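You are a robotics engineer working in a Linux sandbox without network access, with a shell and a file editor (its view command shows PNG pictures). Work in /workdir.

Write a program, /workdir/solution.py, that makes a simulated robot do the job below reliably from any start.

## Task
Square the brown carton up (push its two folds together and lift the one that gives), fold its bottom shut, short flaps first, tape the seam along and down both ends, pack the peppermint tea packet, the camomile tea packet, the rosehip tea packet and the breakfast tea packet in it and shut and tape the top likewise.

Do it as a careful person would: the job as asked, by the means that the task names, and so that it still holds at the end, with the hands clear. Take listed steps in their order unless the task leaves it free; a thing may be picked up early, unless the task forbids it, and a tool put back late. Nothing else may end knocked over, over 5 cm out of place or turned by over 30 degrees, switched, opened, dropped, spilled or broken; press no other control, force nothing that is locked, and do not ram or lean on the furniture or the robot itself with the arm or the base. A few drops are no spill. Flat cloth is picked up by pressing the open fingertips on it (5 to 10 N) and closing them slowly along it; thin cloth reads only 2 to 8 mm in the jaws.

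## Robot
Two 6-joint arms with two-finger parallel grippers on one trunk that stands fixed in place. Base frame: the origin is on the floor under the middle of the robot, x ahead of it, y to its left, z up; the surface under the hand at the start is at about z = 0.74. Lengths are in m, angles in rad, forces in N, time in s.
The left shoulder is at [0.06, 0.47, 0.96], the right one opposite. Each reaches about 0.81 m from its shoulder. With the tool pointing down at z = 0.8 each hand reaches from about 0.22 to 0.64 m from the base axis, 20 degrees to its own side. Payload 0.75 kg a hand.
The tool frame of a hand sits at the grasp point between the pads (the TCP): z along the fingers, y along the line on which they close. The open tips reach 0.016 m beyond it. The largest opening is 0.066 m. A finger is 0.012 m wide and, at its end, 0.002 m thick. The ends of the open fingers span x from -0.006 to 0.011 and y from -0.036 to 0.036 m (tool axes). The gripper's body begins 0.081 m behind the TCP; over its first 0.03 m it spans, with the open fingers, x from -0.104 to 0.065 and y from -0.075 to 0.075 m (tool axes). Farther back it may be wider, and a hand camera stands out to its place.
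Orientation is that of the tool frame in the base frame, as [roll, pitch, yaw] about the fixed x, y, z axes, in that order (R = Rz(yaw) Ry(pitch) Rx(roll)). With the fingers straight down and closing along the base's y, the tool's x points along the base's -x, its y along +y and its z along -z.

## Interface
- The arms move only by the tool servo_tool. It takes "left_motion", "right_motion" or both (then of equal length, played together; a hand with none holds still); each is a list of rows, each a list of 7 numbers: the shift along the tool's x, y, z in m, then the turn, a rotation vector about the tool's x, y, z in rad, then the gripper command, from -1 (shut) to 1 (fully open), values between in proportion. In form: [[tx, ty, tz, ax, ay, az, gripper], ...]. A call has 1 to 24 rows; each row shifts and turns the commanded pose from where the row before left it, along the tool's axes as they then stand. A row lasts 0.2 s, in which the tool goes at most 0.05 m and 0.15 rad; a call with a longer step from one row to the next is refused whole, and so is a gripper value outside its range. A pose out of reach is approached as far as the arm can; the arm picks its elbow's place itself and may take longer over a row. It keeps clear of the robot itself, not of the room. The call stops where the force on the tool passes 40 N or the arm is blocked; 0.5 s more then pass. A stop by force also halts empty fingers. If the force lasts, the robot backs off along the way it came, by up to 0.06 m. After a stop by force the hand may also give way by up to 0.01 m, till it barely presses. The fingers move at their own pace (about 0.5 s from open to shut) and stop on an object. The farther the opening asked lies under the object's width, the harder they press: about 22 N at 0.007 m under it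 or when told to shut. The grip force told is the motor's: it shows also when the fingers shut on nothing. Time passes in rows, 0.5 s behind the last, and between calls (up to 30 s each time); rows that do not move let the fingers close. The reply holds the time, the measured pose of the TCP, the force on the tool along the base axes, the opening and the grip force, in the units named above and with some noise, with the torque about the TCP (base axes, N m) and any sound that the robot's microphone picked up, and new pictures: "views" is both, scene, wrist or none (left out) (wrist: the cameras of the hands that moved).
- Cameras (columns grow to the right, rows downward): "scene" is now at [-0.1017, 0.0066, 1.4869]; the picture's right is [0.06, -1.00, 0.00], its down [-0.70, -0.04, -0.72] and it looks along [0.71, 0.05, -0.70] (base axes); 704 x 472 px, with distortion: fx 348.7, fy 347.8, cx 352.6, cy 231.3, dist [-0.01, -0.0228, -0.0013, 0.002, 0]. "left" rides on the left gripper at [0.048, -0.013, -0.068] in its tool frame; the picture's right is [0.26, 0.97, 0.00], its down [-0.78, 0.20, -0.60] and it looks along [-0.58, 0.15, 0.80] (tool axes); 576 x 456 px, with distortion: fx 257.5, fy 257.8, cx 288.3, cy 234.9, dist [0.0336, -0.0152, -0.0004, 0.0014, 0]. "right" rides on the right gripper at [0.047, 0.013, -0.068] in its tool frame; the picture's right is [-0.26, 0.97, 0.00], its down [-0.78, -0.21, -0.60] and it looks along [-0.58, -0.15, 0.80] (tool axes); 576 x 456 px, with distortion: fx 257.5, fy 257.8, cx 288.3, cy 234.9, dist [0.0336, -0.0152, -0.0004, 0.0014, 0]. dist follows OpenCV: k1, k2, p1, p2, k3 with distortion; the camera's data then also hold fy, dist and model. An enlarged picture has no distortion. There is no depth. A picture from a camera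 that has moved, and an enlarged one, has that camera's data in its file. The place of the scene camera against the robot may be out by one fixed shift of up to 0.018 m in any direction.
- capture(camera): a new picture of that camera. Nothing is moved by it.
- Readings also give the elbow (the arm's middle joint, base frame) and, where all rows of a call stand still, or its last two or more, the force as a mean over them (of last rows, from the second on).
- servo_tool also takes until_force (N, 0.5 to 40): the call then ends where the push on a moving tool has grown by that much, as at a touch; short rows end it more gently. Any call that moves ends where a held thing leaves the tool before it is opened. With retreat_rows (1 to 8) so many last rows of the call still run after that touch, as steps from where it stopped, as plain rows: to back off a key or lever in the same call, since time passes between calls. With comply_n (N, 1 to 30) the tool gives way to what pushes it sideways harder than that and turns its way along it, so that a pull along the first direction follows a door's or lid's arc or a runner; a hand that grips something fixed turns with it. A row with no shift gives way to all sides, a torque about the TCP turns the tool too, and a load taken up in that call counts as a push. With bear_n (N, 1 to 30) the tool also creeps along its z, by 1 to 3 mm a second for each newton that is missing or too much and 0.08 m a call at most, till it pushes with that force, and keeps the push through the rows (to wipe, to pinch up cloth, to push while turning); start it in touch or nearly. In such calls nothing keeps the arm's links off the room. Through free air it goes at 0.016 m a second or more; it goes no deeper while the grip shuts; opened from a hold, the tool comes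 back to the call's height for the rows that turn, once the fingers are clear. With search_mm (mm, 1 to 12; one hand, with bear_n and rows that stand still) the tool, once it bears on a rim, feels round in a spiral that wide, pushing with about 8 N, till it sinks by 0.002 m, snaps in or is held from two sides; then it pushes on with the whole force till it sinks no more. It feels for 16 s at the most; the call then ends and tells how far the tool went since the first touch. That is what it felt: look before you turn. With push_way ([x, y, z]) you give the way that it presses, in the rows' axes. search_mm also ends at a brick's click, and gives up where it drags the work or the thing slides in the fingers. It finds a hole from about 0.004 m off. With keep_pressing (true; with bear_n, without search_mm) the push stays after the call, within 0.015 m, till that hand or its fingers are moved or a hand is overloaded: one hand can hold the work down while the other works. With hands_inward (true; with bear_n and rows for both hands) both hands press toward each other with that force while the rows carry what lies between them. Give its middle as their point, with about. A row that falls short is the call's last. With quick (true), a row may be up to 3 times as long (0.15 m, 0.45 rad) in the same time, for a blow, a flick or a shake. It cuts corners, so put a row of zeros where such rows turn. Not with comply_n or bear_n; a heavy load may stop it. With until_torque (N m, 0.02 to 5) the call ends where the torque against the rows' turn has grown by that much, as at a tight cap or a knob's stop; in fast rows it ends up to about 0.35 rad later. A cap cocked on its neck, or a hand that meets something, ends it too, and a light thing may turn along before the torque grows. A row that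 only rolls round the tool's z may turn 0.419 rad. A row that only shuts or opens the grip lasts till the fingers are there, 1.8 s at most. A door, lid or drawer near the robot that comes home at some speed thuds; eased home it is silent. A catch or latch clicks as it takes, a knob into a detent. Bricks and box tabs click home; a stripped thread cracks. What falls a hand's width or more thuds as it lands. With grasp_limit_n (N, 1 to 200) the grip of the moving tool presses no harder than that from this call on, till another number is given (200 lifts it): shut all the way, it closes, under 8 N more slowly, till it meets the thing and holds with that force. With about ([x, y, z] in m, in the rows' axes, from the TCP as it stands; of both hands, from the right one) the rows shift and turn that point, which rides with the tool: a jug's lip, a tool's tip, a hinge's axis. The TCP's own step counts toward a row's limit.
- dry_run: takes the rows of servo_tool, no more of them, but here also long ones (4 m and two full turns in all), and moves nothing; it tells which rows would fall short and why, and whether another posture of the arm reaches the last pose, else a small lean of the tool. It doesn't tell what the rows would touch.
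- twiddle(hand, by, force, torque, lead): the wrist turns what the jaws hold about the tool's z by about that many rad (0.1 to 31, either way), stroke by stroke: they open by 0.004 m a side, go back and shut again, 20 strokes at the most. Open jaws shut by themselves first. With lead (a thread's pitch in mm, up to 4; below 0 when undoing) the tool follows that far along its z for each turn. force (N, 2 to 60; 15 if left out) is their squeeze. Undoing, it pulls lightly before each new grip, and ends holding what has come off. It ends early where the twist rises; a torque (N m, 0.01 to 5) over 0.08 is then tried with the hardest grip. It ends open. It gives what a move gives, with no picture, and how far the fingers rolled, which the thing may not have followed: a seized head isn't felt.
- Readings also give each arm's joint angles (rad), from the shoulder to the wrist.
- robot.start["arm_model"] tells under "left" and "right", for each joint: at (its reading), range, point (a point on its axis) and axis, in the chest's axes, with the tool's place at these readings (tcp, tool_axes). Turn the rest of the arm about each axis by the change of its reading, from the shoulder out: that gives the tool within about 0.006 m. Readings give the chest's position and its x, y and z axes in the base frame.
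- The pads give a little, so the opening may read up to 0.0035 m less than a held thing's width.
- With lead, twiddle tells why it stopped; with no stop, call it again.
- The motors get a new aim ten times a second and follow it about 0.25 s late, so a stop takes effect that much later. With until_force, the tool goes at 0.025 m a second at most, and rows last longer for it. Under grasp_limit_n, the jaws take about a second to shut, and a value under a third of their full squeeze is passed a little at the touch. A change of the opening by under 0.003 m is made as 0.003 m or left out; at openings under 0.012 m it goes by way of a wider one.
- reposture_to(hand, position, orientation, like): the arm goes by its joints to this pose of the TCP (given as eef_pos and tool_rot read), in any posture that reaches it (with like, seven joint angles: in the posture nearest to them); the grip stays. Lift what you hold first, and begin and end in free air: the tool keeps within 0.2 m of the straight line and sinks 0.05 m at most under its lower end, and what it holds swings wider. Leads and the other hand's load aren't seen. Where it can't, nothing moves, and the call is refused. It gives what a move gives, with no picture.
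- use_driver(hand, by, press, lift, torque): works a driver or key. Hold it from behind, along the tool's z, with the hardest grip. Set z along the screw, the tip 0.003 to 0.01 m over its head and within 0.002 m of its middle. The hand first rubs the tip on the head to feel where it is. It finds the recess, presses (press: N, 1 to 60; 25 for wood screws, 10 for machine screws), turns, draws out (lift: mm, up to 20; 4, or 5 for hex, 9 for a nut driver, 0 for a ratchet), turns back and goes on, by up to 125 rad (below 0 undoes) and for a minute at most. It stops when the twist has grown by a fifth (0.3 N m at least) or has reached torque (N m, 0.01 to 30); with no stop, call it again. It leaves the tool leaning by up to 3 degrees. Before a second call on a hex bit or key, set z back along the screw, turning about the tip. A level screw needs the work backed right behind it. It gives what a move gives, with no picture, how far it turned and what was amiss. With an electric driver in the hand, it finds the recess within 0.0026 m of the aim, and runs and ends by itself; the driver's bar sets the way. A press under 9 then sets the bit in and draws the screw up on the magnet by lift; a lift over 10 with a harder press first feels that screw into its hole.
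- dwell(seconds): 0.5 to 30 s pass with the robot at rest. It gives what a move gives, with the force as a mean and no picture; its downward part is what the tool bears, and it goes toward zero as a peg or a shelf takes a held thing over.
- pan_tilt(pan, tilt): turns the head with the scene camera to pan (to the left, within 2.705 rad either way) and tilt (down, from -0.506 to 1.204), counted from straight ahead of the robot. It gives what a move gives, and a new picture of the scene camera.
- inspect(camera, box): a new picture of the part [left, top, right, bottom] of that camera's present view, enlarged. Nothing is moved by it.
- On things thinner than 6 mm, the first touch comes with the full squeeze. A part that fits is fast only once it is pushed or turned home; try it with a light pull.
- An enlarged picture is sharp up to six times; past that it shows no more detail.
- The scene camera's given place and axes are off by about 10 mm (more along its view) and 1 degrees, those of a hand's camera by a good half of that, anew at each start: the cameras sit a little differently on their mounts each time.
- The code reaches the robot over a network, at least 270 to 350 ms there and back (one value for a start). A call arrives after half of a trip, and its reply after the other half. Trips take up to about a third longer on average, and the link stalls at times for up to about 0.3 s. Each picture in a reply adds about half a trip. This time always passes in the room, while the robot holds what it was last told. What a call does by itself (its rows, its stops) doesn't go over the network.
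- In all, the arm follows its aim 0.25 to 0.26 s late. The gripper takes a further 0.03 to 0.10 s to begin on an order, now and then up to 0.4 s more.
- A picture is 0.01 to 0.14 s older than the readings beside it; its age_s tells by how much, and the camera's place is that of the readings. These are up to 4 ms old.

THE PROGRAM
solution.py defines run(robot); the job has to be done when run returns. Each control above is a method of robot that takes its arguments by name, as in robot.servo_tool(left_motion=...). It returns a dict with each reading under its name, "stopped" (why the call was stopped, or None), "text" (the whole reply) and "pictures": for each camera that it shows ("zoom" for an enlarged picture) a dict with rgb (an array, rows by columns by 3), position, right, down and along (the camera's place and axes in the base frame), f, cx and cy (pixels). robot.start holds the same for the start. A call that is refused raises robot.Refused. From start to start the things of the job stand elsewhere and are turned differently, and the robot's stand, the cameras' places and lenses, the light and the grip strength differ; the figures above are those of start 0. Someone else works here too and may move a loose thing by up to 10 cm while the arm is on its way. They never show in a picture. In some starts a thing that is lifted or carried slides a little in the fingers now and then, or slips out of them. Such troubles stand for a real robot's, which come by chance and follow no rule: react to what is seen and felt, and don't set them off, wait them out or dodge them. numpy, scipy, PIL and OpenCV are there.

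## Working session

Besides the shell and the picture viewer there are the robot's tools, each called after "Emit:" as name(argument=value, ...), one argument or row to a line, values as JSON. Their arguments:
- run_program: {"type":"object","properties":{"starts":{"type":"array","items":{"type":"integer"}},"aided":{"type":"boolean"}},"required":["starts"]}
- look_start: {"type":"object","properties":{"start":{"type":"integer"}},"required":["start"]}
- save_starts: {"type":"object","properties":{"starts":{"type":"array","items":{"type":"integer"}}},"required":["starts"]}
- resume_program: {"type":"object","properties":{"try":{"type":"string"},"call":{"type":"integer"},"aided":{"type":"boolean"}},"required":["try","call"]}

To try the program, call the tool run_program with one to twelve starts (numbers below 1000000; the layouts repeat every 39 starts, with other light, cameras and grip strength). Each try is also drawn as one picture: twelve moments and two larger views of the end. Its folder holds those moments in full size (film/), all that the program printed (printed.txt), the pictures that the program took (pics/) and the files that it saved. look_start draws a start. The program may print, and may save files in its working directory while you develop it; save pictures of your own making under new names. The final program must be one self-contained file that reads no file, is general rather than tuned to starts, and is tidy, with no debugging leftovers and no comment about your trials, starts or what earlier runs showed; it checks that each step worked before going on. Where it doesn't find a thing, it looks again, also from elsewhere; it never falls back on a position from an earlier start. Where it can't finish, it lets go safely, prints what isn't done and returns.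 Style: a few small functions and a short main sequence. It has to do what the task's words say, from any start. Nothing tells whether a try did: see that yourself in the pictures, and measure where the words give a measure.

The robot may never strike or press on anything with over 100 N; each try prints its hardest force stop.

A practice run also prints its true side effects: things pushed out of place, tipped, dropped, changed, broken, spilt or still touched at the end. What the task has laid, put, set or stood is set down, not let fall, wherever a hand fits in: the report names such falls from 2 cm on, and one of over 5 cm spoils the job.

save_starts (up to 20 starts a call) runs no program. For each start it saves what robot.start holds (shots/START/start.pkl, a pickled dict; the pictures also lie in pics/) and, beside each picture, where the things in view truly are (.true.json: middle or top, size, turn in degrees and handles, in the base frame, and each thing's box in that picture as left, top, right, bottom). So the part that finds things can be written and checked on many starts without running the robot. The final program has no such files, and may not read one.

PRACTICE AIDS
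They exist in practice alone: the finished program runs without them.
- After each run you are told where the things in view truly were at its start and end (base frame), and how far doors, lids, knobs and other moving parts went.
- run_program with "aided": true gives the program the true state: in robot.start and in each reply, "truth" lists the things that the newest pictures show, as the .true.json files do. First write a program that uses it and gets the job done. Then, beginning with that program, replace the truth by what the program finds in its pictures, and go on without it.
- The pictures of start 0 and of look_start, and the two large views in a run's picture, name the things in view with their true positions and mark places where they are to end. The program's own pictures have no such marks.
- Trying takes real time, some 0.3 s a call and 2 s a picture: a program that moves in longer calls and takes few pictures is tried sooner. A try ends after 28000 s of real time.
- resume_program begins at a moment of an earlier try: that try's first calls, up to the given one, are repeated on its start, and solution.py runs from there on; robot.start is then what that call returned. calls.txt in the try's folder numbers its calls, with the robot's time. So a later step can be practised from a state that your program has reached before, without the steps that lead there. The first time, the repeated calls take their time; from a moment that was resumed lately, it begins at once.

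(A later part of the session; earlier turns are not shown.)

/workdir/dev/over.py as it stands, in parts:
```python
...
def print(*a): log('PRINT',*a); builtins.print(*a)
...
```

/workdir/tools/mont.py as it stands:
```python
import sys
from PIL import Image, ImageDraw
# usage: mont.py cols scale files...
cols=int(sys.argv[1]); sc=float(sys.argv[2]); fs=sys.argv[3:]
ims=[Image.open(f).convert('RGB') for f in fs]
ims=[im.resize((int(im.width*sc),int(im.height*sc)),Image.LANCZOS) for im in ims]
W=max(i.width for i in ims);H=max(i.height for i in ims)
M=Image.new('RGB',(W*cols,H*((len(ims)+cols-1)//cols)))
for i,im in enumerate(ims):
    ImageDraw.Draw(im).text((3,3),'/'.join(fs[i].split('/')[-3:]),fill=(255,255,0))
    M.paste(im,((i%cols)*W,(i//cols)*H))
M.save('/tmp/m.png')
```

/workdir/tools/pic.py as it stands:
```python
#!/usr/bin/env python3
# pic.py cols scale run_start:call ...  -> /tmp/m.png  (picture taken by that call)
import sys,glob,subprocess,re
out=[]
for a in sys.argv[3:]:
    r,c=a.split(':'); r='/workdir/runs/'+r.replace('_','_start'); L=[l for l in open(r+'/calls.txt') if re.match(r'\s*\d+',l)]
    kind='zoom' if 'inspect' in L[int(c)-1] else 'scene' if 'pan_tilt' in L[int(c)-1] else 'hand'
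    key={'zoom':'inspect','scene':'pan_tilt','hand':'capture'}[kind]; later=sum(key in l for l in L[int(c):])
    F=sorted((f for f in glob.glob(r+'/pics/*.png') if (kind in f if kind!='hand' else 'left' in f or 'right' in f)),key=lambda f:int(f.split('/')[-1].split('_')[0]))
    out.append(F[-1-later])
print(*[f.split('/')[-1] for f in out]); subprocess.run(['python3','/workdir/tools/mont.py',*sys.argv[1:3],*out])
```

Emit:
run_program(
  starts=[172,175,177],
  aided=true,
)

```text
start 172: the program ran to its end; ended at 465 s after 203 calls; force stops 0; side effects: none; picture: runs/087_start172/film.png
truly, at the start (base frame, m): brown carton middle [0.343, -0.053, 0.742], turned -74.0 degrees; peppermint tea packet middle [0.341, 0.193, 0.759], turned 104.0 degrees; brown carton inside top [0.302, -0.065, 0.818], turned -74.0 degrees; camomile tea packet middle [0.273, 0.33, 0.759], turned 9.0 degrees; rosehip tea packet middle [0.509, 0.073, 0.759], turned -30.0 degrees; breakfast tea packet middle [0.475, 0.303, 0.759], turned 97.0 degrees; brown carton left wall middle [0.333, -0.019, 0.748], turned to 2.0 degrees (shut 90.0, open 0.0); brown carton left top flap middle [0.412, 0.004, 0.748], turned to 0.0 degrees (shut 90.0, open 0.0); brown carton front top flap middle [0.425, -0.028, 0.742], turned to 0.0 degrees (shut 90.0, open 0.0); brown carton left bottom flap middle [0.254, -0.043, 0.748], turned to 0.0 degrees (shut 90.0, open 0.0); brown carton front bottom flap middle [0.26, -0.077, 0.742], turned to 0.0 degrees (shut 90.0, open 0.0); brown carton back wall middle [0.385, -0.197, 0.751], turned to 178.0 degrees (shut 90.0, open 0.0); brown carton back top flap middle [0.468, -0.172, 0.751], turned to 0.0 degrees (shut 90.0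, open 0.0); brown carton back bottom flap middle [0.302, -0.221, 0.751], turned to 0.0 degrees (shut 90.0, open 0.0); leaflet middle [0.71, -0.028, 0.873], turned -88.0 degrees
truly, at the end (base frame, m): brown carton middle [0.336, -0.036, 0.742], turned -74.0 degrees; peppermint tea packet middle [0.341, 0.193, 0.759], turned 104.0 degrees; brown carton inside top [0.296, -0.048, 0.818], turned -74.0 degrees; camomile tea packet middle [0.273, 0.33, 0.759], turned 9.0 degrees; rosehip tea packet middle [0.509, 0.073, 0.759], turned -30.0 degrees; breakfast tea packet middle [0.475, 0.303, 0.759], turned 97.0 degrees; red tape gun middle [0.443, -0.508, 0.769], turned -31.0 degrees; brown carton right top flap middle [0.467, -0.191, 0.744], turned to 0.0 degrees (shut 90.0, open 0.0); brown carton back wall middle [0.378, -0.18, 0.751], turned to 178.0 degrees (shut 90.0, open 0.0); brown carton back bottom flap middle [0.295, -0.204, 0.751], turned to -0.0 degrees (shut 90.0, open 0.0); brown carton back top flap middle [0.461, -0.156, 0.751], turned to 0.4 degrees (shut 90.0, open 0.0)
truly, parts that move: brown carton left wall turns from 90 (shut) to 0 (open) degrees: 2 at the start, 2 to 2 on the way, 2 at the end; brown carton left top flap turns from 90 (shut) to 0 (open) degrees: 0 at the start, 0 to 0.2 on the way, 0.2 at the end; brown carton front top flap turns from 90 (shut) to 0 (open) degrees: 0 at the start, 0 to 0 on the way, -0 at the end; brown carton left bottom flap turns from 90 (shut) to 0 (open) degrees: 0 at the start, 0 to 0.2 on the way, 0.2 at the end; brown carton front bottom flap turns from 90 (shut) to 0 (open) degrees: 0 at the start, 0 to 0 on the way, -0 at the end; brown carton back wall turns from 90 (shut) to 0 (open) degrees: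 178 at the start, 178 to 178 on the way, 178 at the end; brown carton back top flap turns from 90 (shut) to 0 (open) degrees: 0 at the start, 0 to 0.4 on the way, 0.4 at the end; brown carton back bottom flap turns from 90 (shut) to 0 (open) degrees: 0 at the start, 0 to 0 on the way, -0 at the end
drop: a move was stopped: stopped in row 5 (right hand): the held thing left the tool; the commanded pose is now the measured one
drop: a move was stopped: stopped in row 5 (right hand): the held thing left the tool; the commanded pose is now the measured one
drop: a move was stopped: stopped in row 5 (right hand): the held thing left the tool; the commanded pose is now the measured one

start 175: the program ran to its end; ended at 590 s after 210 calls; force stops 0; side effects: none; picture: runs/087_start175/film.png
truly, at the start (base frame, m): brown carton middle [0.375, -0.027, 0.742], turned -75.0 degrees; peppermint tea packet middle [0.282, 0.209, 0.759], turned 27.0 degrees; brown carton inside top [0.334, -0.038, 0.818], turned -75.0 degrees; camomile tea packet middle [0.33, 0.301, 0.759], turned 176.0 degrees; rosehip tea packet middle [0.454, 0.17, 0.759], turned 129.0 degrees; breakfast tea packet middle [0.463, 0.282, 0.759], turned 7.0 degrees; brown carton left wall middle [0.366, 0.007, 0.748], turned to 2.0 degrees (shut 90.0, open 0.0); brown carton left bottom flap middle [0.286, -0.015, 0.748], turned to 0.0 degrees (shut 90.0, open 0.0); brown carton front bottom flap middle [0.292, -0.05, 0.742], turned to 0.0 degrees (shut 90.0, open 0.0); brown carton left top flap middle [0.446, 0.028, 0.748], turned to 0.0 degrees (shut 90.0, open 0.0); brown carton back wall middle [0.414, -0.172, 0.751], turned to 178.0 degrees (shut 90.0, open 0.0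); brown carton front top flap middle [0.458, -0.005, 0.742], turned to 0.0 degrees (shut 90.0, open 0.0); brown carton back bottom flap middle [0.33, -0.194, 0.751], turned to 0.0 degrees (shut 90.0, open 0.0); brown carton back top flap middle [0.497, -0.15, 0.751], turned to 0.0 degrees (shut 90.0, open 0.0); red tape gun middle [0.485, -0.356, 0.769], turned 16.0 degrees
truly, at the end (base frame, m): brown carton middle [0.375, -0.027, 0.742], turned -75.0 degrees; peppermint tea packet middle [0.282, 0.209, 0.759], turned 27.0 degrees; brown carton inside top [0.334, -0.038, 0.818], turned -75.0 degrees; camomile tea packet middle [0.33, 0.301, 0.759], turned 176.0 degrees; rosehip tea packet middle [0.454, 0.17, 0.759], turned 129.0 degrees; breakfast tea packet middle [0.463, 0.282, 0.759], turned 7.0 degrees; red tape gun middle [0.598, -0.373, 0.802], turned -163.0 degrees
truly, parts that move: brown carton left wall turns from 90 (shut) to 0 (open) degrees: 2 at the start, 2 to 2 on the way, 2 at the end; brown carton left bottom flap turns from 90 (shut) to 0 (open) degrees: 0 at the start, 0 to 0 on the way, 0 at the end; brown carton front bottom flap turns from 90 (shut) to 0 (open) degrees: 0 at the start, 0 to 0 on the way, 0 at the end; brown carton left top flap turns from 90 (shut) to 0 (open) degrees: 0 at the start, 0 to 0 on the way, 0 at the end; brown carton back wall turns from 90 (shut) to 0 (open) degrees: 178 at the start, 178 to 178 on the way, 178 at the end; brown carton front top flap turns from 90 (shut) to 0 (open) degrees: 0 at the start, 0 to 0 on the way, 0 at the end; brown carton back bottom flap turns from 90 (shut) to 0 (open) degrees: 0 at the start, 0 to 0 on the way, 0 at the end; brown carton back top flap turns from 90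 (shut) to 0 (open) degrees: 0 at the start, 0 to 0 on the way, 0 at the end
drop: the tape gun cannot be retrieved
drop: the tape gun cannot be retrieved
drop: the tape gun is nowhere to be seen

start 177: the program ran to its end; ended at 609 s after 199 calls; force stops 0; side effects: none; picture: runs/087_start177/film.png
truly, at the start (base frame, m): brown carton middle [0.421, -0.065, 0.742], turned -90.0 degrees; peppermint tea packet middle [0.513, 0.145, 0.759], turned 112.0 degrees; brown carton inside top [0.379, -0.066, 0.818], turned -90.0 degrees; camomile tea packet middle [0.391, 0.203, 0.759], turned 142.0 degrees; rosehip tea packet middle [0.612, 0.119, 0.759], turned -65.0 degrees; breakfast tea packet middle [0.517, 0.277, 0.759], turned -174.0 degrees; brown carton left bottom flap middle [0.338, -0.031, 0.748], turned to 0.0 degrees (shut 90.0, open 0.0); brown carton front bottom flap middle [0.335, -0.066, 0.742], turned to 0.0 degrees (shut 90.0, open 0.0); brown carton left wall middle [0.421, -0.03, 0.748], turned to 2.0 degrees (shut 90.0, open 0.0); brown carton back bottom flap middle [0.336, -0.216, 0.751], turned to 0.0 degrees (shut 90.0, open 0.0); brown carton left top flap middle [0.503, -0.029, 0.748], turned to 0.0 degrees (shut 90.0, open 0.0); brown carton back wall middle [0.422, -0.215, 0.751], turned to 178.0 degrees (shut 90.0, open 0.0); brown carton front top flap middle [0.507, -0.064, 0.742], turned to 0.0 degrees (shut 90.0, open 0.0); brown carton back top flap middle [0.509, -0.214, 0.751], turned to 0.0 degrees (shut 90.0, open 0.0)
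truly, at the end (base frame, m): brown carton middle [0.421, -0.065, 0.742], turned -90.0 degrees; peppermint tea packet middle [0.513, 0.145, 0.759], turned 112.0 degrees; brown carton inside top [0.379, -0.066, 0.818], turned -90.0 degrees; camomile tea packet middle [0.391, 0.203, 0.759], turned 142.0 degrees; rosehip tea packet middle [0.612, 0.119, 0.759], turned -65.0 degrees; breakfast tea packet middle [0.517, 0.277, 0.759], turned -174.0 degrees
truly, parts that move: brown carton left bottom flap turns from 90 (shut) to 0 (open) degrees: 0 at the start, 0 to 0 on the way, 0 at the end; brown carton front bottom flap turns from 90 (shut) to 0 (open) degrees: 0 at the start, 0 to 0 on the way, 0 at the end; brown carton left wall turns from 90 (shut) to 0 (open) degrees: 2 at the start, 2 to 2 on the way, 2 at the end; brown carton back bottom flap turns from 90 (shut) to 0 (open) degrees: 0 at the start, 0 to 0 on the way, 0 at the end; brown carton left top flap turns from 90 (shut) to 0 (open) degrees: 0 at the start, 0 to 0 on the way, 0 at the end; brown carton back wall turns from 90 (shut) to 0 (open) degrees: 178 at the start, 178 to 178 on the way, 178 at the end; brown carton front top flap turns from 90 (shut) to 0 (open) degrees: 0 at the start, 0 to 0 on the way, 0 at the end; brown carton back top flap turns from 90 (shut) to 0 (open) degrees: 0 at the start, 0 to 0 on the way, 0 at the end
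drop: the tape gun cannot be retrieved
drop: the tape gun cannot be retrieved
drop: the tape gun cannot be retrieved
```

```bash
cd /workdir; for s in 172 175 177; do echo "##### $s"; grep -E "===|RETRIEVE|planned|TRUE|PRINT|TROUBLE|BAD|>>|see gun|Error|END" runs/087_start$s/log.txt | cut -c1-170; done
```

```text
##### 172
=== 1 calibrate () call 0 t=0.0
=== 2 survey () call 21 t=86.0
[24] see gun  446,-489,-9  true 446,-492,-9.0 
=== 3 drop (0,) call 24 t=88.8
[25] see gun  446,-489,-9  true 446,-492,-9.0 
[38] see gun  446,-488,1  true 447,-491,1.0 
   [52] >> ['heard: thud']
=== 4 drop (1,) call 57 t=158.5
[58] BAD sight (array([[ 1.   ,  0.   ,  0.   ,  0.   ],
[60] see gun  549,-533,-145  true 554,-535,-150.0 
RETRIEVE 549,-533,-145 [ 0.  0. -1.]
TRUE before 60 ('554,-535,767', -150.0, 176, '644,-503,761')
   [69] >> ['stopped in row 5 (right hand): the held thing left the tool; the commanded pose is now the measured one']
TROUBLE at [1695, 1745, 1394, 1388, 1736, 1373, 947, 331, 1739, 1632, 341, 285, 1613, 250]
PRINT drop: a move was stopped: stopped in row 5 (right hand): the held thing left the tool; the commanded pose is now the measured one
[76] see gun  563,-568,-139  true 569,-568,-144.0 
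RETRIEVE 563,-568,-139 [ 0.  0. -1.]
TRUE before 76 ('569,-568,767', -144.0, 176, '655,-527,761')
   [85] >> ['stopped in row 5 (right hand): the held thing left the tool; the commanded pose is now the measured one']
TROUBLE at [1695, 1745, 1394, 1388, 1736, 1373, 947, 331, 1739, 1632, 341, 285, 1613, 250]
PRINT drop: a move was stopped: stopped in row 5 (right hand): the held thing left the tool; the commanded pose is now the measured one
[92] see gun  594,-595,-126  true 600,-596,-130.0 
RETRIEVE 594,-595,-126 [ 0.  0. -1.]
TRUE before 92 ('600,-596,767', -130.0, 176, '673,-536,761')
   [101] >> ['stopped in row 5 (right hand): the held thing left the tool; the commanded pose is now the measured one']
TROUBLE at [1695, 1745, 1394, 1388, 1736, 1373, 947, 331, 1739, 1632, 341, 285, 1613, 250]
PRINT drop: a move was stopped: stopped in row 5 (right hand): the held thing left the tool; the commanded pose is now the measured one
[108] see gun  611,-614,-113  true 616,-617,-117.0 
RETRIEVE 611,-614,-113 [ 0.  0. -1.]
TRUE before 108 ('616,-617,767', -117.0, 176, '674,-542,761')
TRUE landing 121 ('483,-505,774', -24.0, 177, '405,-450,779')
  -> planned 470,-500,-25 [ 0.  0. -1.]
TRUE after 124 ('481,-502,767', -25.0, 176, '403,-448,761')
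[126] see gun  477,-501,-27  true 481,-502,-25.0 
RETRIEVE 477,-501,-27 [ 0.  0. -1.]
TRUE before 126 ('481,-502,767', -25.0, 176, '403,-448,761')
TRUE landing 144 ('548,-499,854', -28.0, 38, '469,-474,899')
  -> planned 530,-500,-36 [-0.569 -0.478  0.669]
TRUE after 147 ('526,-521,769', -32.0, 0, '438,-485,769')
[150] BAD sight (array([[1., 0., 0., 0.],
[152] see gun  528,-521,-32  true 526,-521,-32.0 
   [165] >> ['heard: thud']
=== 5 drop (2,) call 170 t=391.3
[171] BAD sight (array([[1., 0., 0., 0.],
[173] see gun  512,-299,-169  true 512,-300,-167.0 
RETRIEVE 512,-299,-169 [0. 0. 1.]
TRUE before 173 ('512,-300,772', -167.0, 8, '599,-263,774')
TRUE landing 186 ('476,-501,785', -24.0, 6, '385,-478,795')
  -> planned 470,-500,-25 [0. 0. 1.]
TRUE after 189 ('472,-500,769', -24.0, 0, '379,-478,769')
[192] see gun  474,-499,-24  true 472,-500,-24.0 
   [202] >> ['stopped in row 5 (right hand): the held thing left the tool; the commanded pose is now the measured one']
TROUBLE at [1695, 1745, 1403, 947, 331, 1739, 1632, 341, 285, 1613, 250]
END 203
##### 175
=== 1 calibrate () call 0 t=0.0
=== 2 survey () call 21 t=85.4
[24] see gun  485,-351,16  true 485,-356,16.0 
=== 3 drop (0,) call 24 t=88.2
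[25] see gun  485,-351,16  true 485,-356,16.0 
[38] see gun  485,-350,26  true 486,-355,25.0 
   [52] >> ['heard: thud']
=== 4 drop (1,) call 57 t=156.5
[60] see gun  778,-424,129   
RETRIEVE 778,-424,129 [0. 0. 1.]
TRUE before 60 None
  -> planned 645,-468,129 [0. 0. 1.]
TRUE after 63 ('664,-450,769', 139.0, 0, '746,-497,769')
[65] see gun  662,-445,141   
RETRIEVE 662,-445,141 [0. 0. 1.]
TRUE before 65 None
  -> planned 531,-495,141 [0. 0. 1.]
TRUE after 68 ('549,-481,769', 156.0, 0, '641,-504,769')
[70] see gun  548,-477,156  true 549,-481,156.0 
RETRIEVE 548,-477,156 [0. 0. 1.]
TRUE before 70 ('549,-481,769', 156.0, 0, '641,-504,769')
TRUE landing 84 ('474,-433,782', 25.0, 5, '397,-488,791')
  -> planned 470,-431,25 [0. 0. 1.]
TRUE after 87 ('470,-434,769', 24.0, 0, '392,-489,769')
[89] see gun  471,-429,25  true 470,-434,24.0 
   [103] >> ['heard: thud']
=== 5 drop (2,) call 108 t=280.0
[109] BAD sight (array([[ 0.94 ,  0.342, -0.   ,  0.   ],
[111] see gun  567,-370,176  true 568,-374,175.0 
RETRIEVE 567,-370,176 [ 0.342 -0.94   0.   ]
TRUE before 111 ('568,-374,789', 175.0, 90, '661,-383,772')
  -> planned 489,-486,176 [ 0.342 -0.94   0.   ]
TRUE after 114 ('567,-374,789', 179.0, 90, '660,-376,772')
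[116] see gun  566,-370,-180  true 567,-374,179.0 
RETRIEVE 566,-370,-180 [ 0.342 -0.94   0.   ]
TRUE before 116 ('567,-374,789', 179.0, 90, '660,-376,772')
  -> planned 487,-486,-180 [ 0.342 -0.94   0.   ]
TRUE after 119 ('563,-369,789', 180.0, 90, '657,-369,772')
[121] see gun  562,-365,-179  true 563,-369,180.0 
RETRIEVE 562,-365,-179 [ 0.342 -0.94   0.   ]
TRUE before 121 ('563,-369,789', 180.0, 90, '657,-369,772')
  -> planned 488,-484,-179 [ 0.342 -0.94   0.   ]
TRUE after 124 ('564,-369,789', -179.0, 90, '657,-368,772')
[126] see gun  562,-365,-178  true 564,-369,-179.0 
RETRIEVE 562,-365,-178 [ 0.342 -0.94   0.   ]
TRUE before 126 ('564,-369,789', -179.0, 90, '657,-368,772')
  -> planned 487,-484,-178 [ 0.342 -0.94   0.   ]
TRUE after 129 ('566,-357,789', -173.0, 90, '659,-346,772')
[131] see gun  565,-354,-172  true 566,-357,-173.0 
RETRIEVE 565,-354,-172 [ 0.342 -0.94   0.   ]
TRUE before 131 ('566,-357,789', -173.0, 90, '659,-346,772')
  -> planned 491,-473,-172 [ 0.342 -0.94   0.   ]
TRUE after 134 ('568,-357,789', -171.0, 90, '660,-342,772')
[136] see gun  567,-353,-169  true 568,-357,-171.0 
RETRIEVE 567,-353,-169 [ 0.342 -0.94   0.   ]
TRUE before 136 ('568,-357,789', -171.0, 90, '660,-342,772')
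  -> planned 491,-471,-169 [ 0.342 -0.94   0.   ]
TRUE after 139 ('571,-356,789', -165.0, 90, '661,-332,772')
TROUBLE at [1695, 1745, 1394, 1390]
PRINT drop: the tape gun cannot be retrieved
[145] see gun  569,-352,-164  true 571,-356,-165.0 
RETRIEVE 569,-352,-164 [ 0.342 -0.94   0.   ]
TRUE before 145 ('571,-356,789', -165.0, 90, '661,-332,772')
  -> planned 491,-468,-164 [ 0.342 -0.94   0.   ]
TRUE after 148 ('576,-355,789', -160.0, 90, '664,-323,772')
[150] see gun  574,-350,-160  true 576,-355,-160.0 
RETRIEVE 574,-350,-160 [ 0.342 -0.94   0.   ]
TRUE before 150 ('576,-355,789', -160.0, 90, '664,-323,772')
  -> planned 492,-464,-160 [ 0.342 -0.94   0.   ]
TRUE after 153 ('582,-351,789', -157.0, 90, '668,-316,772')
[155] see gun  581,-346,-157  true 582,-351,-157.0 
RETRIEVE 581,-346,-157 [ 0.342 -0.94   0.   ]
TRUE before 155 ('582,-351,789', -157.0, 90, '668,-316,772')
  -> planned 496,-458,-157 [ 0.342 -0.94   0.   ]
TRUE after 158 ('589,-352,789', -155.0, 90, '673,-311,772')
[160] see gun  587,-347,-154  true 589,-352,-155.0 
RETRIEVE 587,-347,-154 [ 0.342 -0.94   0.   ]
TRUE before 160 ('589,-352,789', -155.0, 90, '673,-311,772')
  -> planned 498,-455,-154 [ 0.342 -0.94   0.   ]
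TRUE after 163 ('597,-357,789', -158.0, 90, '684,-322,772')
[165] see gun  596,-352,-157  true 597,-357,-158.0 
RETRIEVE 596,-352,-157 [ 0.342 -0.94   0.   ]
TRUE before 165 ('597,-357,789', -158.0, 90, '684,-322,772')
  -> planned 502,-456,-157 [ 0.342 -0.94   0.   ]
TRUE after 168 ('607,-359,789', -159.0, 90, '694,-326,772')
[170] see gun  605,-355,-158  true 607,-359,-159.0 
RETRIEVE 605,-355,-158 [ 0.342 -0.94   0.   ]
TRUE before 170 ('607,-359,789', -159.0, 90, '694,-326,772')
  -> planned 507,-454,-158 [ 0.342 -0.94   0.   ]
TRUE after 173 ('618,-360,789', -159.0, 90, '706,-326,772')
TROUBLE at [1695, 1745, 1394, 1390]
PRINT drop: the tape gun cannot be retrieved
[179] see gun  617,-355,-158   
RETRIEVE 617,-355,-158 [ 0.342 -0.94   0.   ]
TRUE before 179 None
  -> planned 514,-450,-158 [ 0.342 -0.94   0.   ]
TRUE after 182 ('598,-373,802', -163.0, 90, '687,-347,820')
[184] BAD sight (array([[ 1.   ,  0.   ,  0.   ,  0.   ],
[185] BAD sight (array([[ 0.94 ,  0.342, -0.   ,  0.   ],
[188] BAD sight (array([[ 0.94 ,  0.342, -0.   ,  0.   ],
[188] BAD sight (array([[ 0.94 ,  0.342, -0.   ,  0.   ],
[194] BAD sight (array([[ 0.993, -0.122, -0.   , -0.003],
TROUBLE at [1695, 1745, 1394, 1385, 1648, 822, 736]
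PRINT drop: the tape gun is nowhere to be seen
[199] BAD sight (array([[ 1.   ,  0.   ,  0.   ,  0.   ],
[200] BAD sight (array([[ 0.94 ,  0.342, -0.   ,  0.   ],
[203] BAD sight (array([[ 1.   ,  0.   ,  0.   ,  0.   ],
[203] BAD sight (array([[ 0.94 ,  0.342, -0.   ,  0.   ],
[209] BAD sight (array([[ 0.993, -0.122, -0.   , -0.003],
TROUBLE at [1695, 1745, 1394, 1385, 1648, 822, 736]
END 210
##### 177
=== 1 calibrate () call 0 t=0.0
=== 2 survey () call 21 t=86.0
[24] see gun  552,-476,-14  true 546,-472,-14.0 
=== 3 drop (0,) call 24 t=88.9
[25] see gun  552,-476,-14  true 546,-472,-14.0 
   [39] >> ['heard: thud']
=== 4 drop (1,) call 44 t=134.9
[45] BAD sight (array([[ 0.94 ,  0.342, -0.   ,  0.   ],
[56] see gun  663,-601,134   
RETRIEVE 663,-601,134 [ 0.342 -0.94   0.   ]
TRUE before 56 None
  -> planned 532,-552,134 [ 0.342 -0.94   0.   ]
TRUE after 59 ('664,-602,789', 138.0, 90, '734,-665,772')
[72] see gun  665,-606,139   
RETRIEVE 665,-606,139 [0.122 0.993 0.   ]
TRUE before 72 None
  -> planned 536,-552,139 [0.122 0.993 0.   ]
TRUE after 75 ('656,-605,789', 128.0, 90, '714,-679,772')
[77] see gun  660,-609,128   
RETRIEVE 660,-609,128 [ 0.342 -0.94   0.   ]
TRUE before 77 None
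  -> planned 530,-556,128 [ 0.342 -0.94   0.   ]
TRUE after 80 ('660,-604,789', 125.0, 90, '714,-681,772')
[82] see gun  664,-607,125   
RETRIEVE 664,-607,125 [ 0.342 -0.94   0.   ]
TRUE before 82 None
  -> planned 533,-558,125 [ 0.342 -0.94   0.   ]
TRUE after 85 ('661,-601,789', 124.0, 90, '714,-678,772')
[87] see gun  665,-604,124   
RETRIEVE 665,-604,124 [ 0.342 -0.94   0.   ]
TRUE before 87 None
  -> planned 533,-557,124 [ 0.342 -0.94   0.   ]
TRUE after 90 ('665,-600,789', 124.0, 90, '717,-678,772')
[92] see gun  669,-604,124   
RETRIEVE 669,-604,124 [ 0.342 -0.94   0.   ]
TRUE before 92 None
  -> planned 537,-558,124 [ 0.342 -0.94   0.   ]
TRUE after 95 ('670,-603,789', 126.0, 90, '724,-679,772')
TROUBLE at [1695, 1745, 1394, 1390]
PRINT drop: the tape gun cannot be retrieved
[101] see gun  673,-606,126   
RETRIEVE 673,-606,126 [ 0.342 -0.94   0.   ]
TRUE before 101 None
  -> planned 541,-559,126 [ 0.342 -0.94   0.   ]
TRUE after 104 ('662,-605,789', 122.0, 90, '711,-685,772')
[106] see gun  666,-609,122   
RETRIEVE 666,-609,122 [ 0.342 -0.94   0.   ]
TRUE before 106 None
  -> planned 535,-560,122 [ 0.342 -0.94   0.   ]
TRUE after 109 ('657,-605,789', 120.0, 90, '704,-685,772')
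[111] see gun  662,-609,120   
RETRIEVE 662,-609,120 [ 0.342 -0.94   0.   ]
TRUE before 111 None
  -> planned 531,-560,120 [ 0.342 -0.94   0.   ]
TRUE after 114 ('658,-609,789', 122.0, 90, '707,-688,772')
[116] see gun  662,-613,122   
RETRIEVE 662,-613,122 [ 0.342 -0.94   0.   ]
TRUE before 116 None
  -> planned 532,-561,122 [ 0.342 -0.94   0.   ]
TRUE after 119 ('661,-613,789', 122.0, 90, '710,-692,772')
[121] see gun  665,-617,122   
RETRIEVE 665,-617,122 [ 0.342 -0.94   0.   ]
TRUE before 121 None
  -> planned 536,-563,122 [ 0.342 -0.94   0.   ]
TRUE after 124 ('658,-609,789', 124.0, 90, '710,-687,772')
[126] see gun  662,-613,124   
RETRIEVE 662,-613,124 [ 0.342 -0.94   0.   ]
TRUE before 126 None
  -> planned 532,-560,124 [ 0.342 -0.94   0.   ]
TRUE after 129 ('653,-609,789', 122.0, 90, '703,-688,772')
TROUBLE at [1695, 1745, 1394, 1390]
PRINT drop: the tape gun cannot be retrieved
[135] see gun  658,-613,122   
RETRIEVE 658,-613,122 [ 0.342 -0.94   0.   ]
TRUE before 135 None
  -> planned 528,-560,122 [ 0.342 -0.94   0.   ]
TRUE after 138 ('662,-605,789', 125.0, 90, '715,-681,772')
[140] see gun  666,-608,125   
RETRIEVE 666,-608,125 [ 0.342 -0.94   0.   ]
TRUE before 140 None
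  -> planned 535,-559,125 [ 0.342 -0.94   0.   ]
TRUE after 143 ('655,-606,789', 123.0, 90, '706,-684,772')
[145] see gun  660,-610,123   
RETRIEVE 660,-610,123 [ 0.342 -0.94   0.   ]
TRUE before 145 None
  -> planned 529,-558,123 [ 0.342 -0.94   0.   ]
TRUE after 148 ('655,-607,789', 121.0, 90, '703,-687,772')
[150] see gun  659,-611,121   
RETRIEVE 659,-611,121 [ 0.342 -0.94   0.   ]
TRUE before 150 None
  -> planned 529,-560,121 [ 0.342 -0.94   0.   ]
TRUE after 153 ('659,-611,789', 122.0, 90, '709,-690,772')
[155] see gun  663,-614,123   
RETRIEVE 663,-614,123 [ 0.342 -0.94   0.   ]
TRUE before 155 None
  -> planned 533,-562,123 [ 0.342 -0.94   0.   ]
TRUE after 158 ('654,-612,789', 120.0, 90, '701,-693,772')
[160] see gun  660,-618,120   
RETRIEVE 660,-618,120 [ 0.342 -0.94   0.   ]
TRUE before 160 None
  -> planned 531,-563,120 [ 0.342 -0.94   0.   ]
TRUE after 163 ('652,-611,789', 119.0, 90, '697,-693,772')
TROUBLE at [1695, 1745, 1394, 1390]
PRINT drop: the tape gun cannot be retrieved
[169] see gun  657,-617,119   
RETRIEVE 657,-617,119 [ 0.342 -0.94   0.   ]
TRUE before 169 None
  -> planned 528,-563,119 [ 0.342 -0.94   0.   ]
TRUE after 172 ('656,-612,789', 121.0, 90, '705,-692,772')
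[174] see gun  660,-616,121   
RETRIEVE 660,-616,121 [ 0.342 -0.94   0.   ]
TRUE before 174 None
  -> planned 531,-562,121 [ 0.342 -0.94   0.   ]
TRUE after 177 ('648,-612,789', 118.0, 90, '692,-695,772')
[179] see gun  653,-618,118   
RETRIEVE 653,-618,118 [ 0.342 -0.94   0.   ]
TRUE before 179 None
  -> planned 525,-562,118 [ 0.342 -0.94   0.   ]
TRUE after 182 ('652,-620,789', 121.0, 90, '701,-700,772')
[184] see gun  658,-626,121   
RETRIEVE 658,-626,121 [ 0.342 -0.94   0.   ]
TRUE before 184 None
  -> planned 531,-566,121 [ 0.342 -0.94   0.   ]
TRUE after 187 ('650,-616,789', 123.0, 90, '702,-694,772')
[189] see gun  656,-622,123   
RETRIEVE 656,-622,123 [ 0.342 -0.94   0.   ]
TRUE before 189 None
  -> planned 529,-563,123 [ 0.342 -0.94   0.   ]
TRUE after 192 ('644,-614,789', 121.0, 90, '692,-694,772')
[194] see gun  650,-620,120  true 644,-614,121.0 
RETRIEVE 650,-620,120 [ 0.342 -0.94   0.   ]
TRUE before 194 ('644,-614,789', 121.0, 90, '692,-694,772')
  -> planned 522,-561,120 [ 0.342 -0.94   0.   ]
TRUE after 197 ('639,-614,789', 120.0, 90, '686,-695,772')
TROUBLE at [1695, 1745, 1394, 1390]
END 199
```

```bash
cd /workdir && grep -E "^\s*\[(6[5-9]|7[0-2]|8[2-8]|11[4-9]|12[0-4]|13[2-9]|14[0-7]|15[6-9]|16[0-3]|19[6-9]|20[0-3]|4[3-9]|5[0-2])\]" runs/087_start172/log.txt | cut -c1-130; python3 - <<'E'
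import re
for r in ('080_start169','086_start171'):
    L=[l.split() for l in open(f'/workdir/runs/{r}/calls.txt') if re.match(r'\s*\d+',l)]
    print(r,[l[0] for l in L if 'reposture_to' in l[-1]])
E
python3 tools/pic.py 3 0.75 087_172:67 087_172:121 087_172:144 087_172:200 087_172:203 087_172:186
```

```text
[44] L1403/944/928 r:413,-504,749 e=1,1,2 w=42 F=-3,1,2 
[47] L1403/944/930 r:413,-504,747 e=1,1,0 w=22 F=-4,1,4 
[48] L1403/947 r:413,-505,838 e=0,0,1 w=22 F=4,-1,-9 
   [52] >> ['heard: thud']
[52] L r:466,-446,936 e=3,-2,2 w=30 F=-3,0,-2 | 
[65] L1394/1388/1373/944/928 r:609,-512,754 e=-0,-0,1 w=62 F=-8,0,2 
[68] L1394/1388/1373/944/930 r:611,-511,755 e=2,1,2 w=44 F=-5,0,4 
   [69] >> ['stopped in row 5 (right hand): the held thing left the tool; the commanded pose is now the measured one']
[69] L1394/1388/1373/947 r:599,-522,833 e=0,0,0 w=0 F=-1,-0,-0 
[70] L1535 l:294,540,1068 e=0,0,0 w=66 F=0,0,-0 r:599,-522,833 e=0,-0,0 w=0 F=-0,0,-1 
[71] L1544 r:599,-522,833 e=1,-0,0 w=0 F=0,-0,2 
[72] L1545 r:582,-529,944 e=-1,3,-18 w=0 F=-0,1,-3 
[84] L1394/1388/1373/944/930 r:624,-537,756 e=3,2,3 w=42 F=0,0,3 
   [85] >> ['stopped in row 5 (right hand): the held thing left the tool; the commanded pose is now the measured one']
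[85] L1394/1388/1373/947 r:611,-550,835 e=0,0,0 w=0 F=-2,1,-1 
[86] L1535 l:290,541,1067 e=-0,0,-0 w=66 F=-1,-1,-0 r:611,-550,835 e=-0,0,0 w=0 F=-2,1,-1 
[87] L1544 r:612,-551,835 e=1,-0,-0 w=0 F=-2,-0,1 
[88] L1545 r:595,-559,946 e=-1,3,-17 w=0 F=0,1,-3 | 
[116] L1394/1388/1373/944/930 r:653,-563,755 e=3,1,2 w=22 F=9,-4,5 
[117] L1394/1388/1373/947 r:643,-577,825 e=-1,-1,-7 w=22 F=1,-0,-7 
[118] L1394/1388/1373 r:440,-501,999 e=-0,-1,-1 w=22 F=6,-2,-3 | bw178
[120] L1394/1388/1375 r:425,-458,772 e=4,1,4 w=22 F=0,-0,2 
[124] L1394/1388/1377 r:421,-459,913 e=0,0,-0 w=66 F=-0,-2,-4 
[133] L1394/1388/1373/944/928 r:435,-461,753 e=-0,0,-0 w=62 F=-2,1,5 
[136] L1394/1388/1373/944/930 r:436,-461,753 e=1,0,0 w=22 F=-2,1,3 
[137] L1394/1388/1373/947 r:380,-435,804 e=-1,-1,-1 w=22 F=2,2,-7 
[138] L1394/1388/1373 r:441,-500,999 e=1,0,-1 w=22 F=-0,1,-9 | bw178
[143] L1394/1388/1375 r:501,-486,892 e=-1,-2,1 w=22 F=-2,-1,1 
[147] L1394/1388/1377 r:501,-485,1035 e=-0,-0,-1 w=66 F=-0,-0,-5 
[156] L1403/944/928 r:491,-517,772 e=-0,1,0 w=42 F=-3,0,3 
[158] L1403/944/928 r:490,-517,747 e=-1,0,-0 w=42 F=-3,0,4 
[161] L1403/944/930 r:491,-518,747 e=-0,-0,-0 w=22 F=-5,-1,3 
[162] L1403/947 r:491,-517,835 e=-0,1,-2 w=22 F=5,-1,-9 
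[196] L1403/944/928 r:435,-502,771 e=-1,-1,-1 w=42 F=-4,-0,2 
[198] L1403/944/928 r:435,-502,746 e=-1,-1,-1 w=42 F=-4,0,2 
[201] L1403/944/930 r:436,-501,746 e=1,-1,-1 w=22 F=-2,0,2 
   [202] >> ['stopped in row 5 (right hand): the held thing left the tool; the commanded pose is now the measured one']
[202] L1403/947 r:439,-503,841 e=0,0,0 w=0 F=0,-1,1 
080_start169 ['2', '3', '107', '108', '122', '229', '230', '240', '241', '349', '350', '357', '358', '416']
086_start171 ['2', '3', '94', '95', '109', '159', '165', '198', '252', '253', '263', '264', '370', '371', '378', '379']Traceback (most recent call last):
  File "/workdir/tools/pic.py", line 7, in <module>
    kind='zoom' if 'inspect' in L[int(c)-1] else 'scene' if 'pan_tilt' in L[int(c)-1] else 'hand'
                                ~^^^^^^^^^^
IndexError: list index out of range
```

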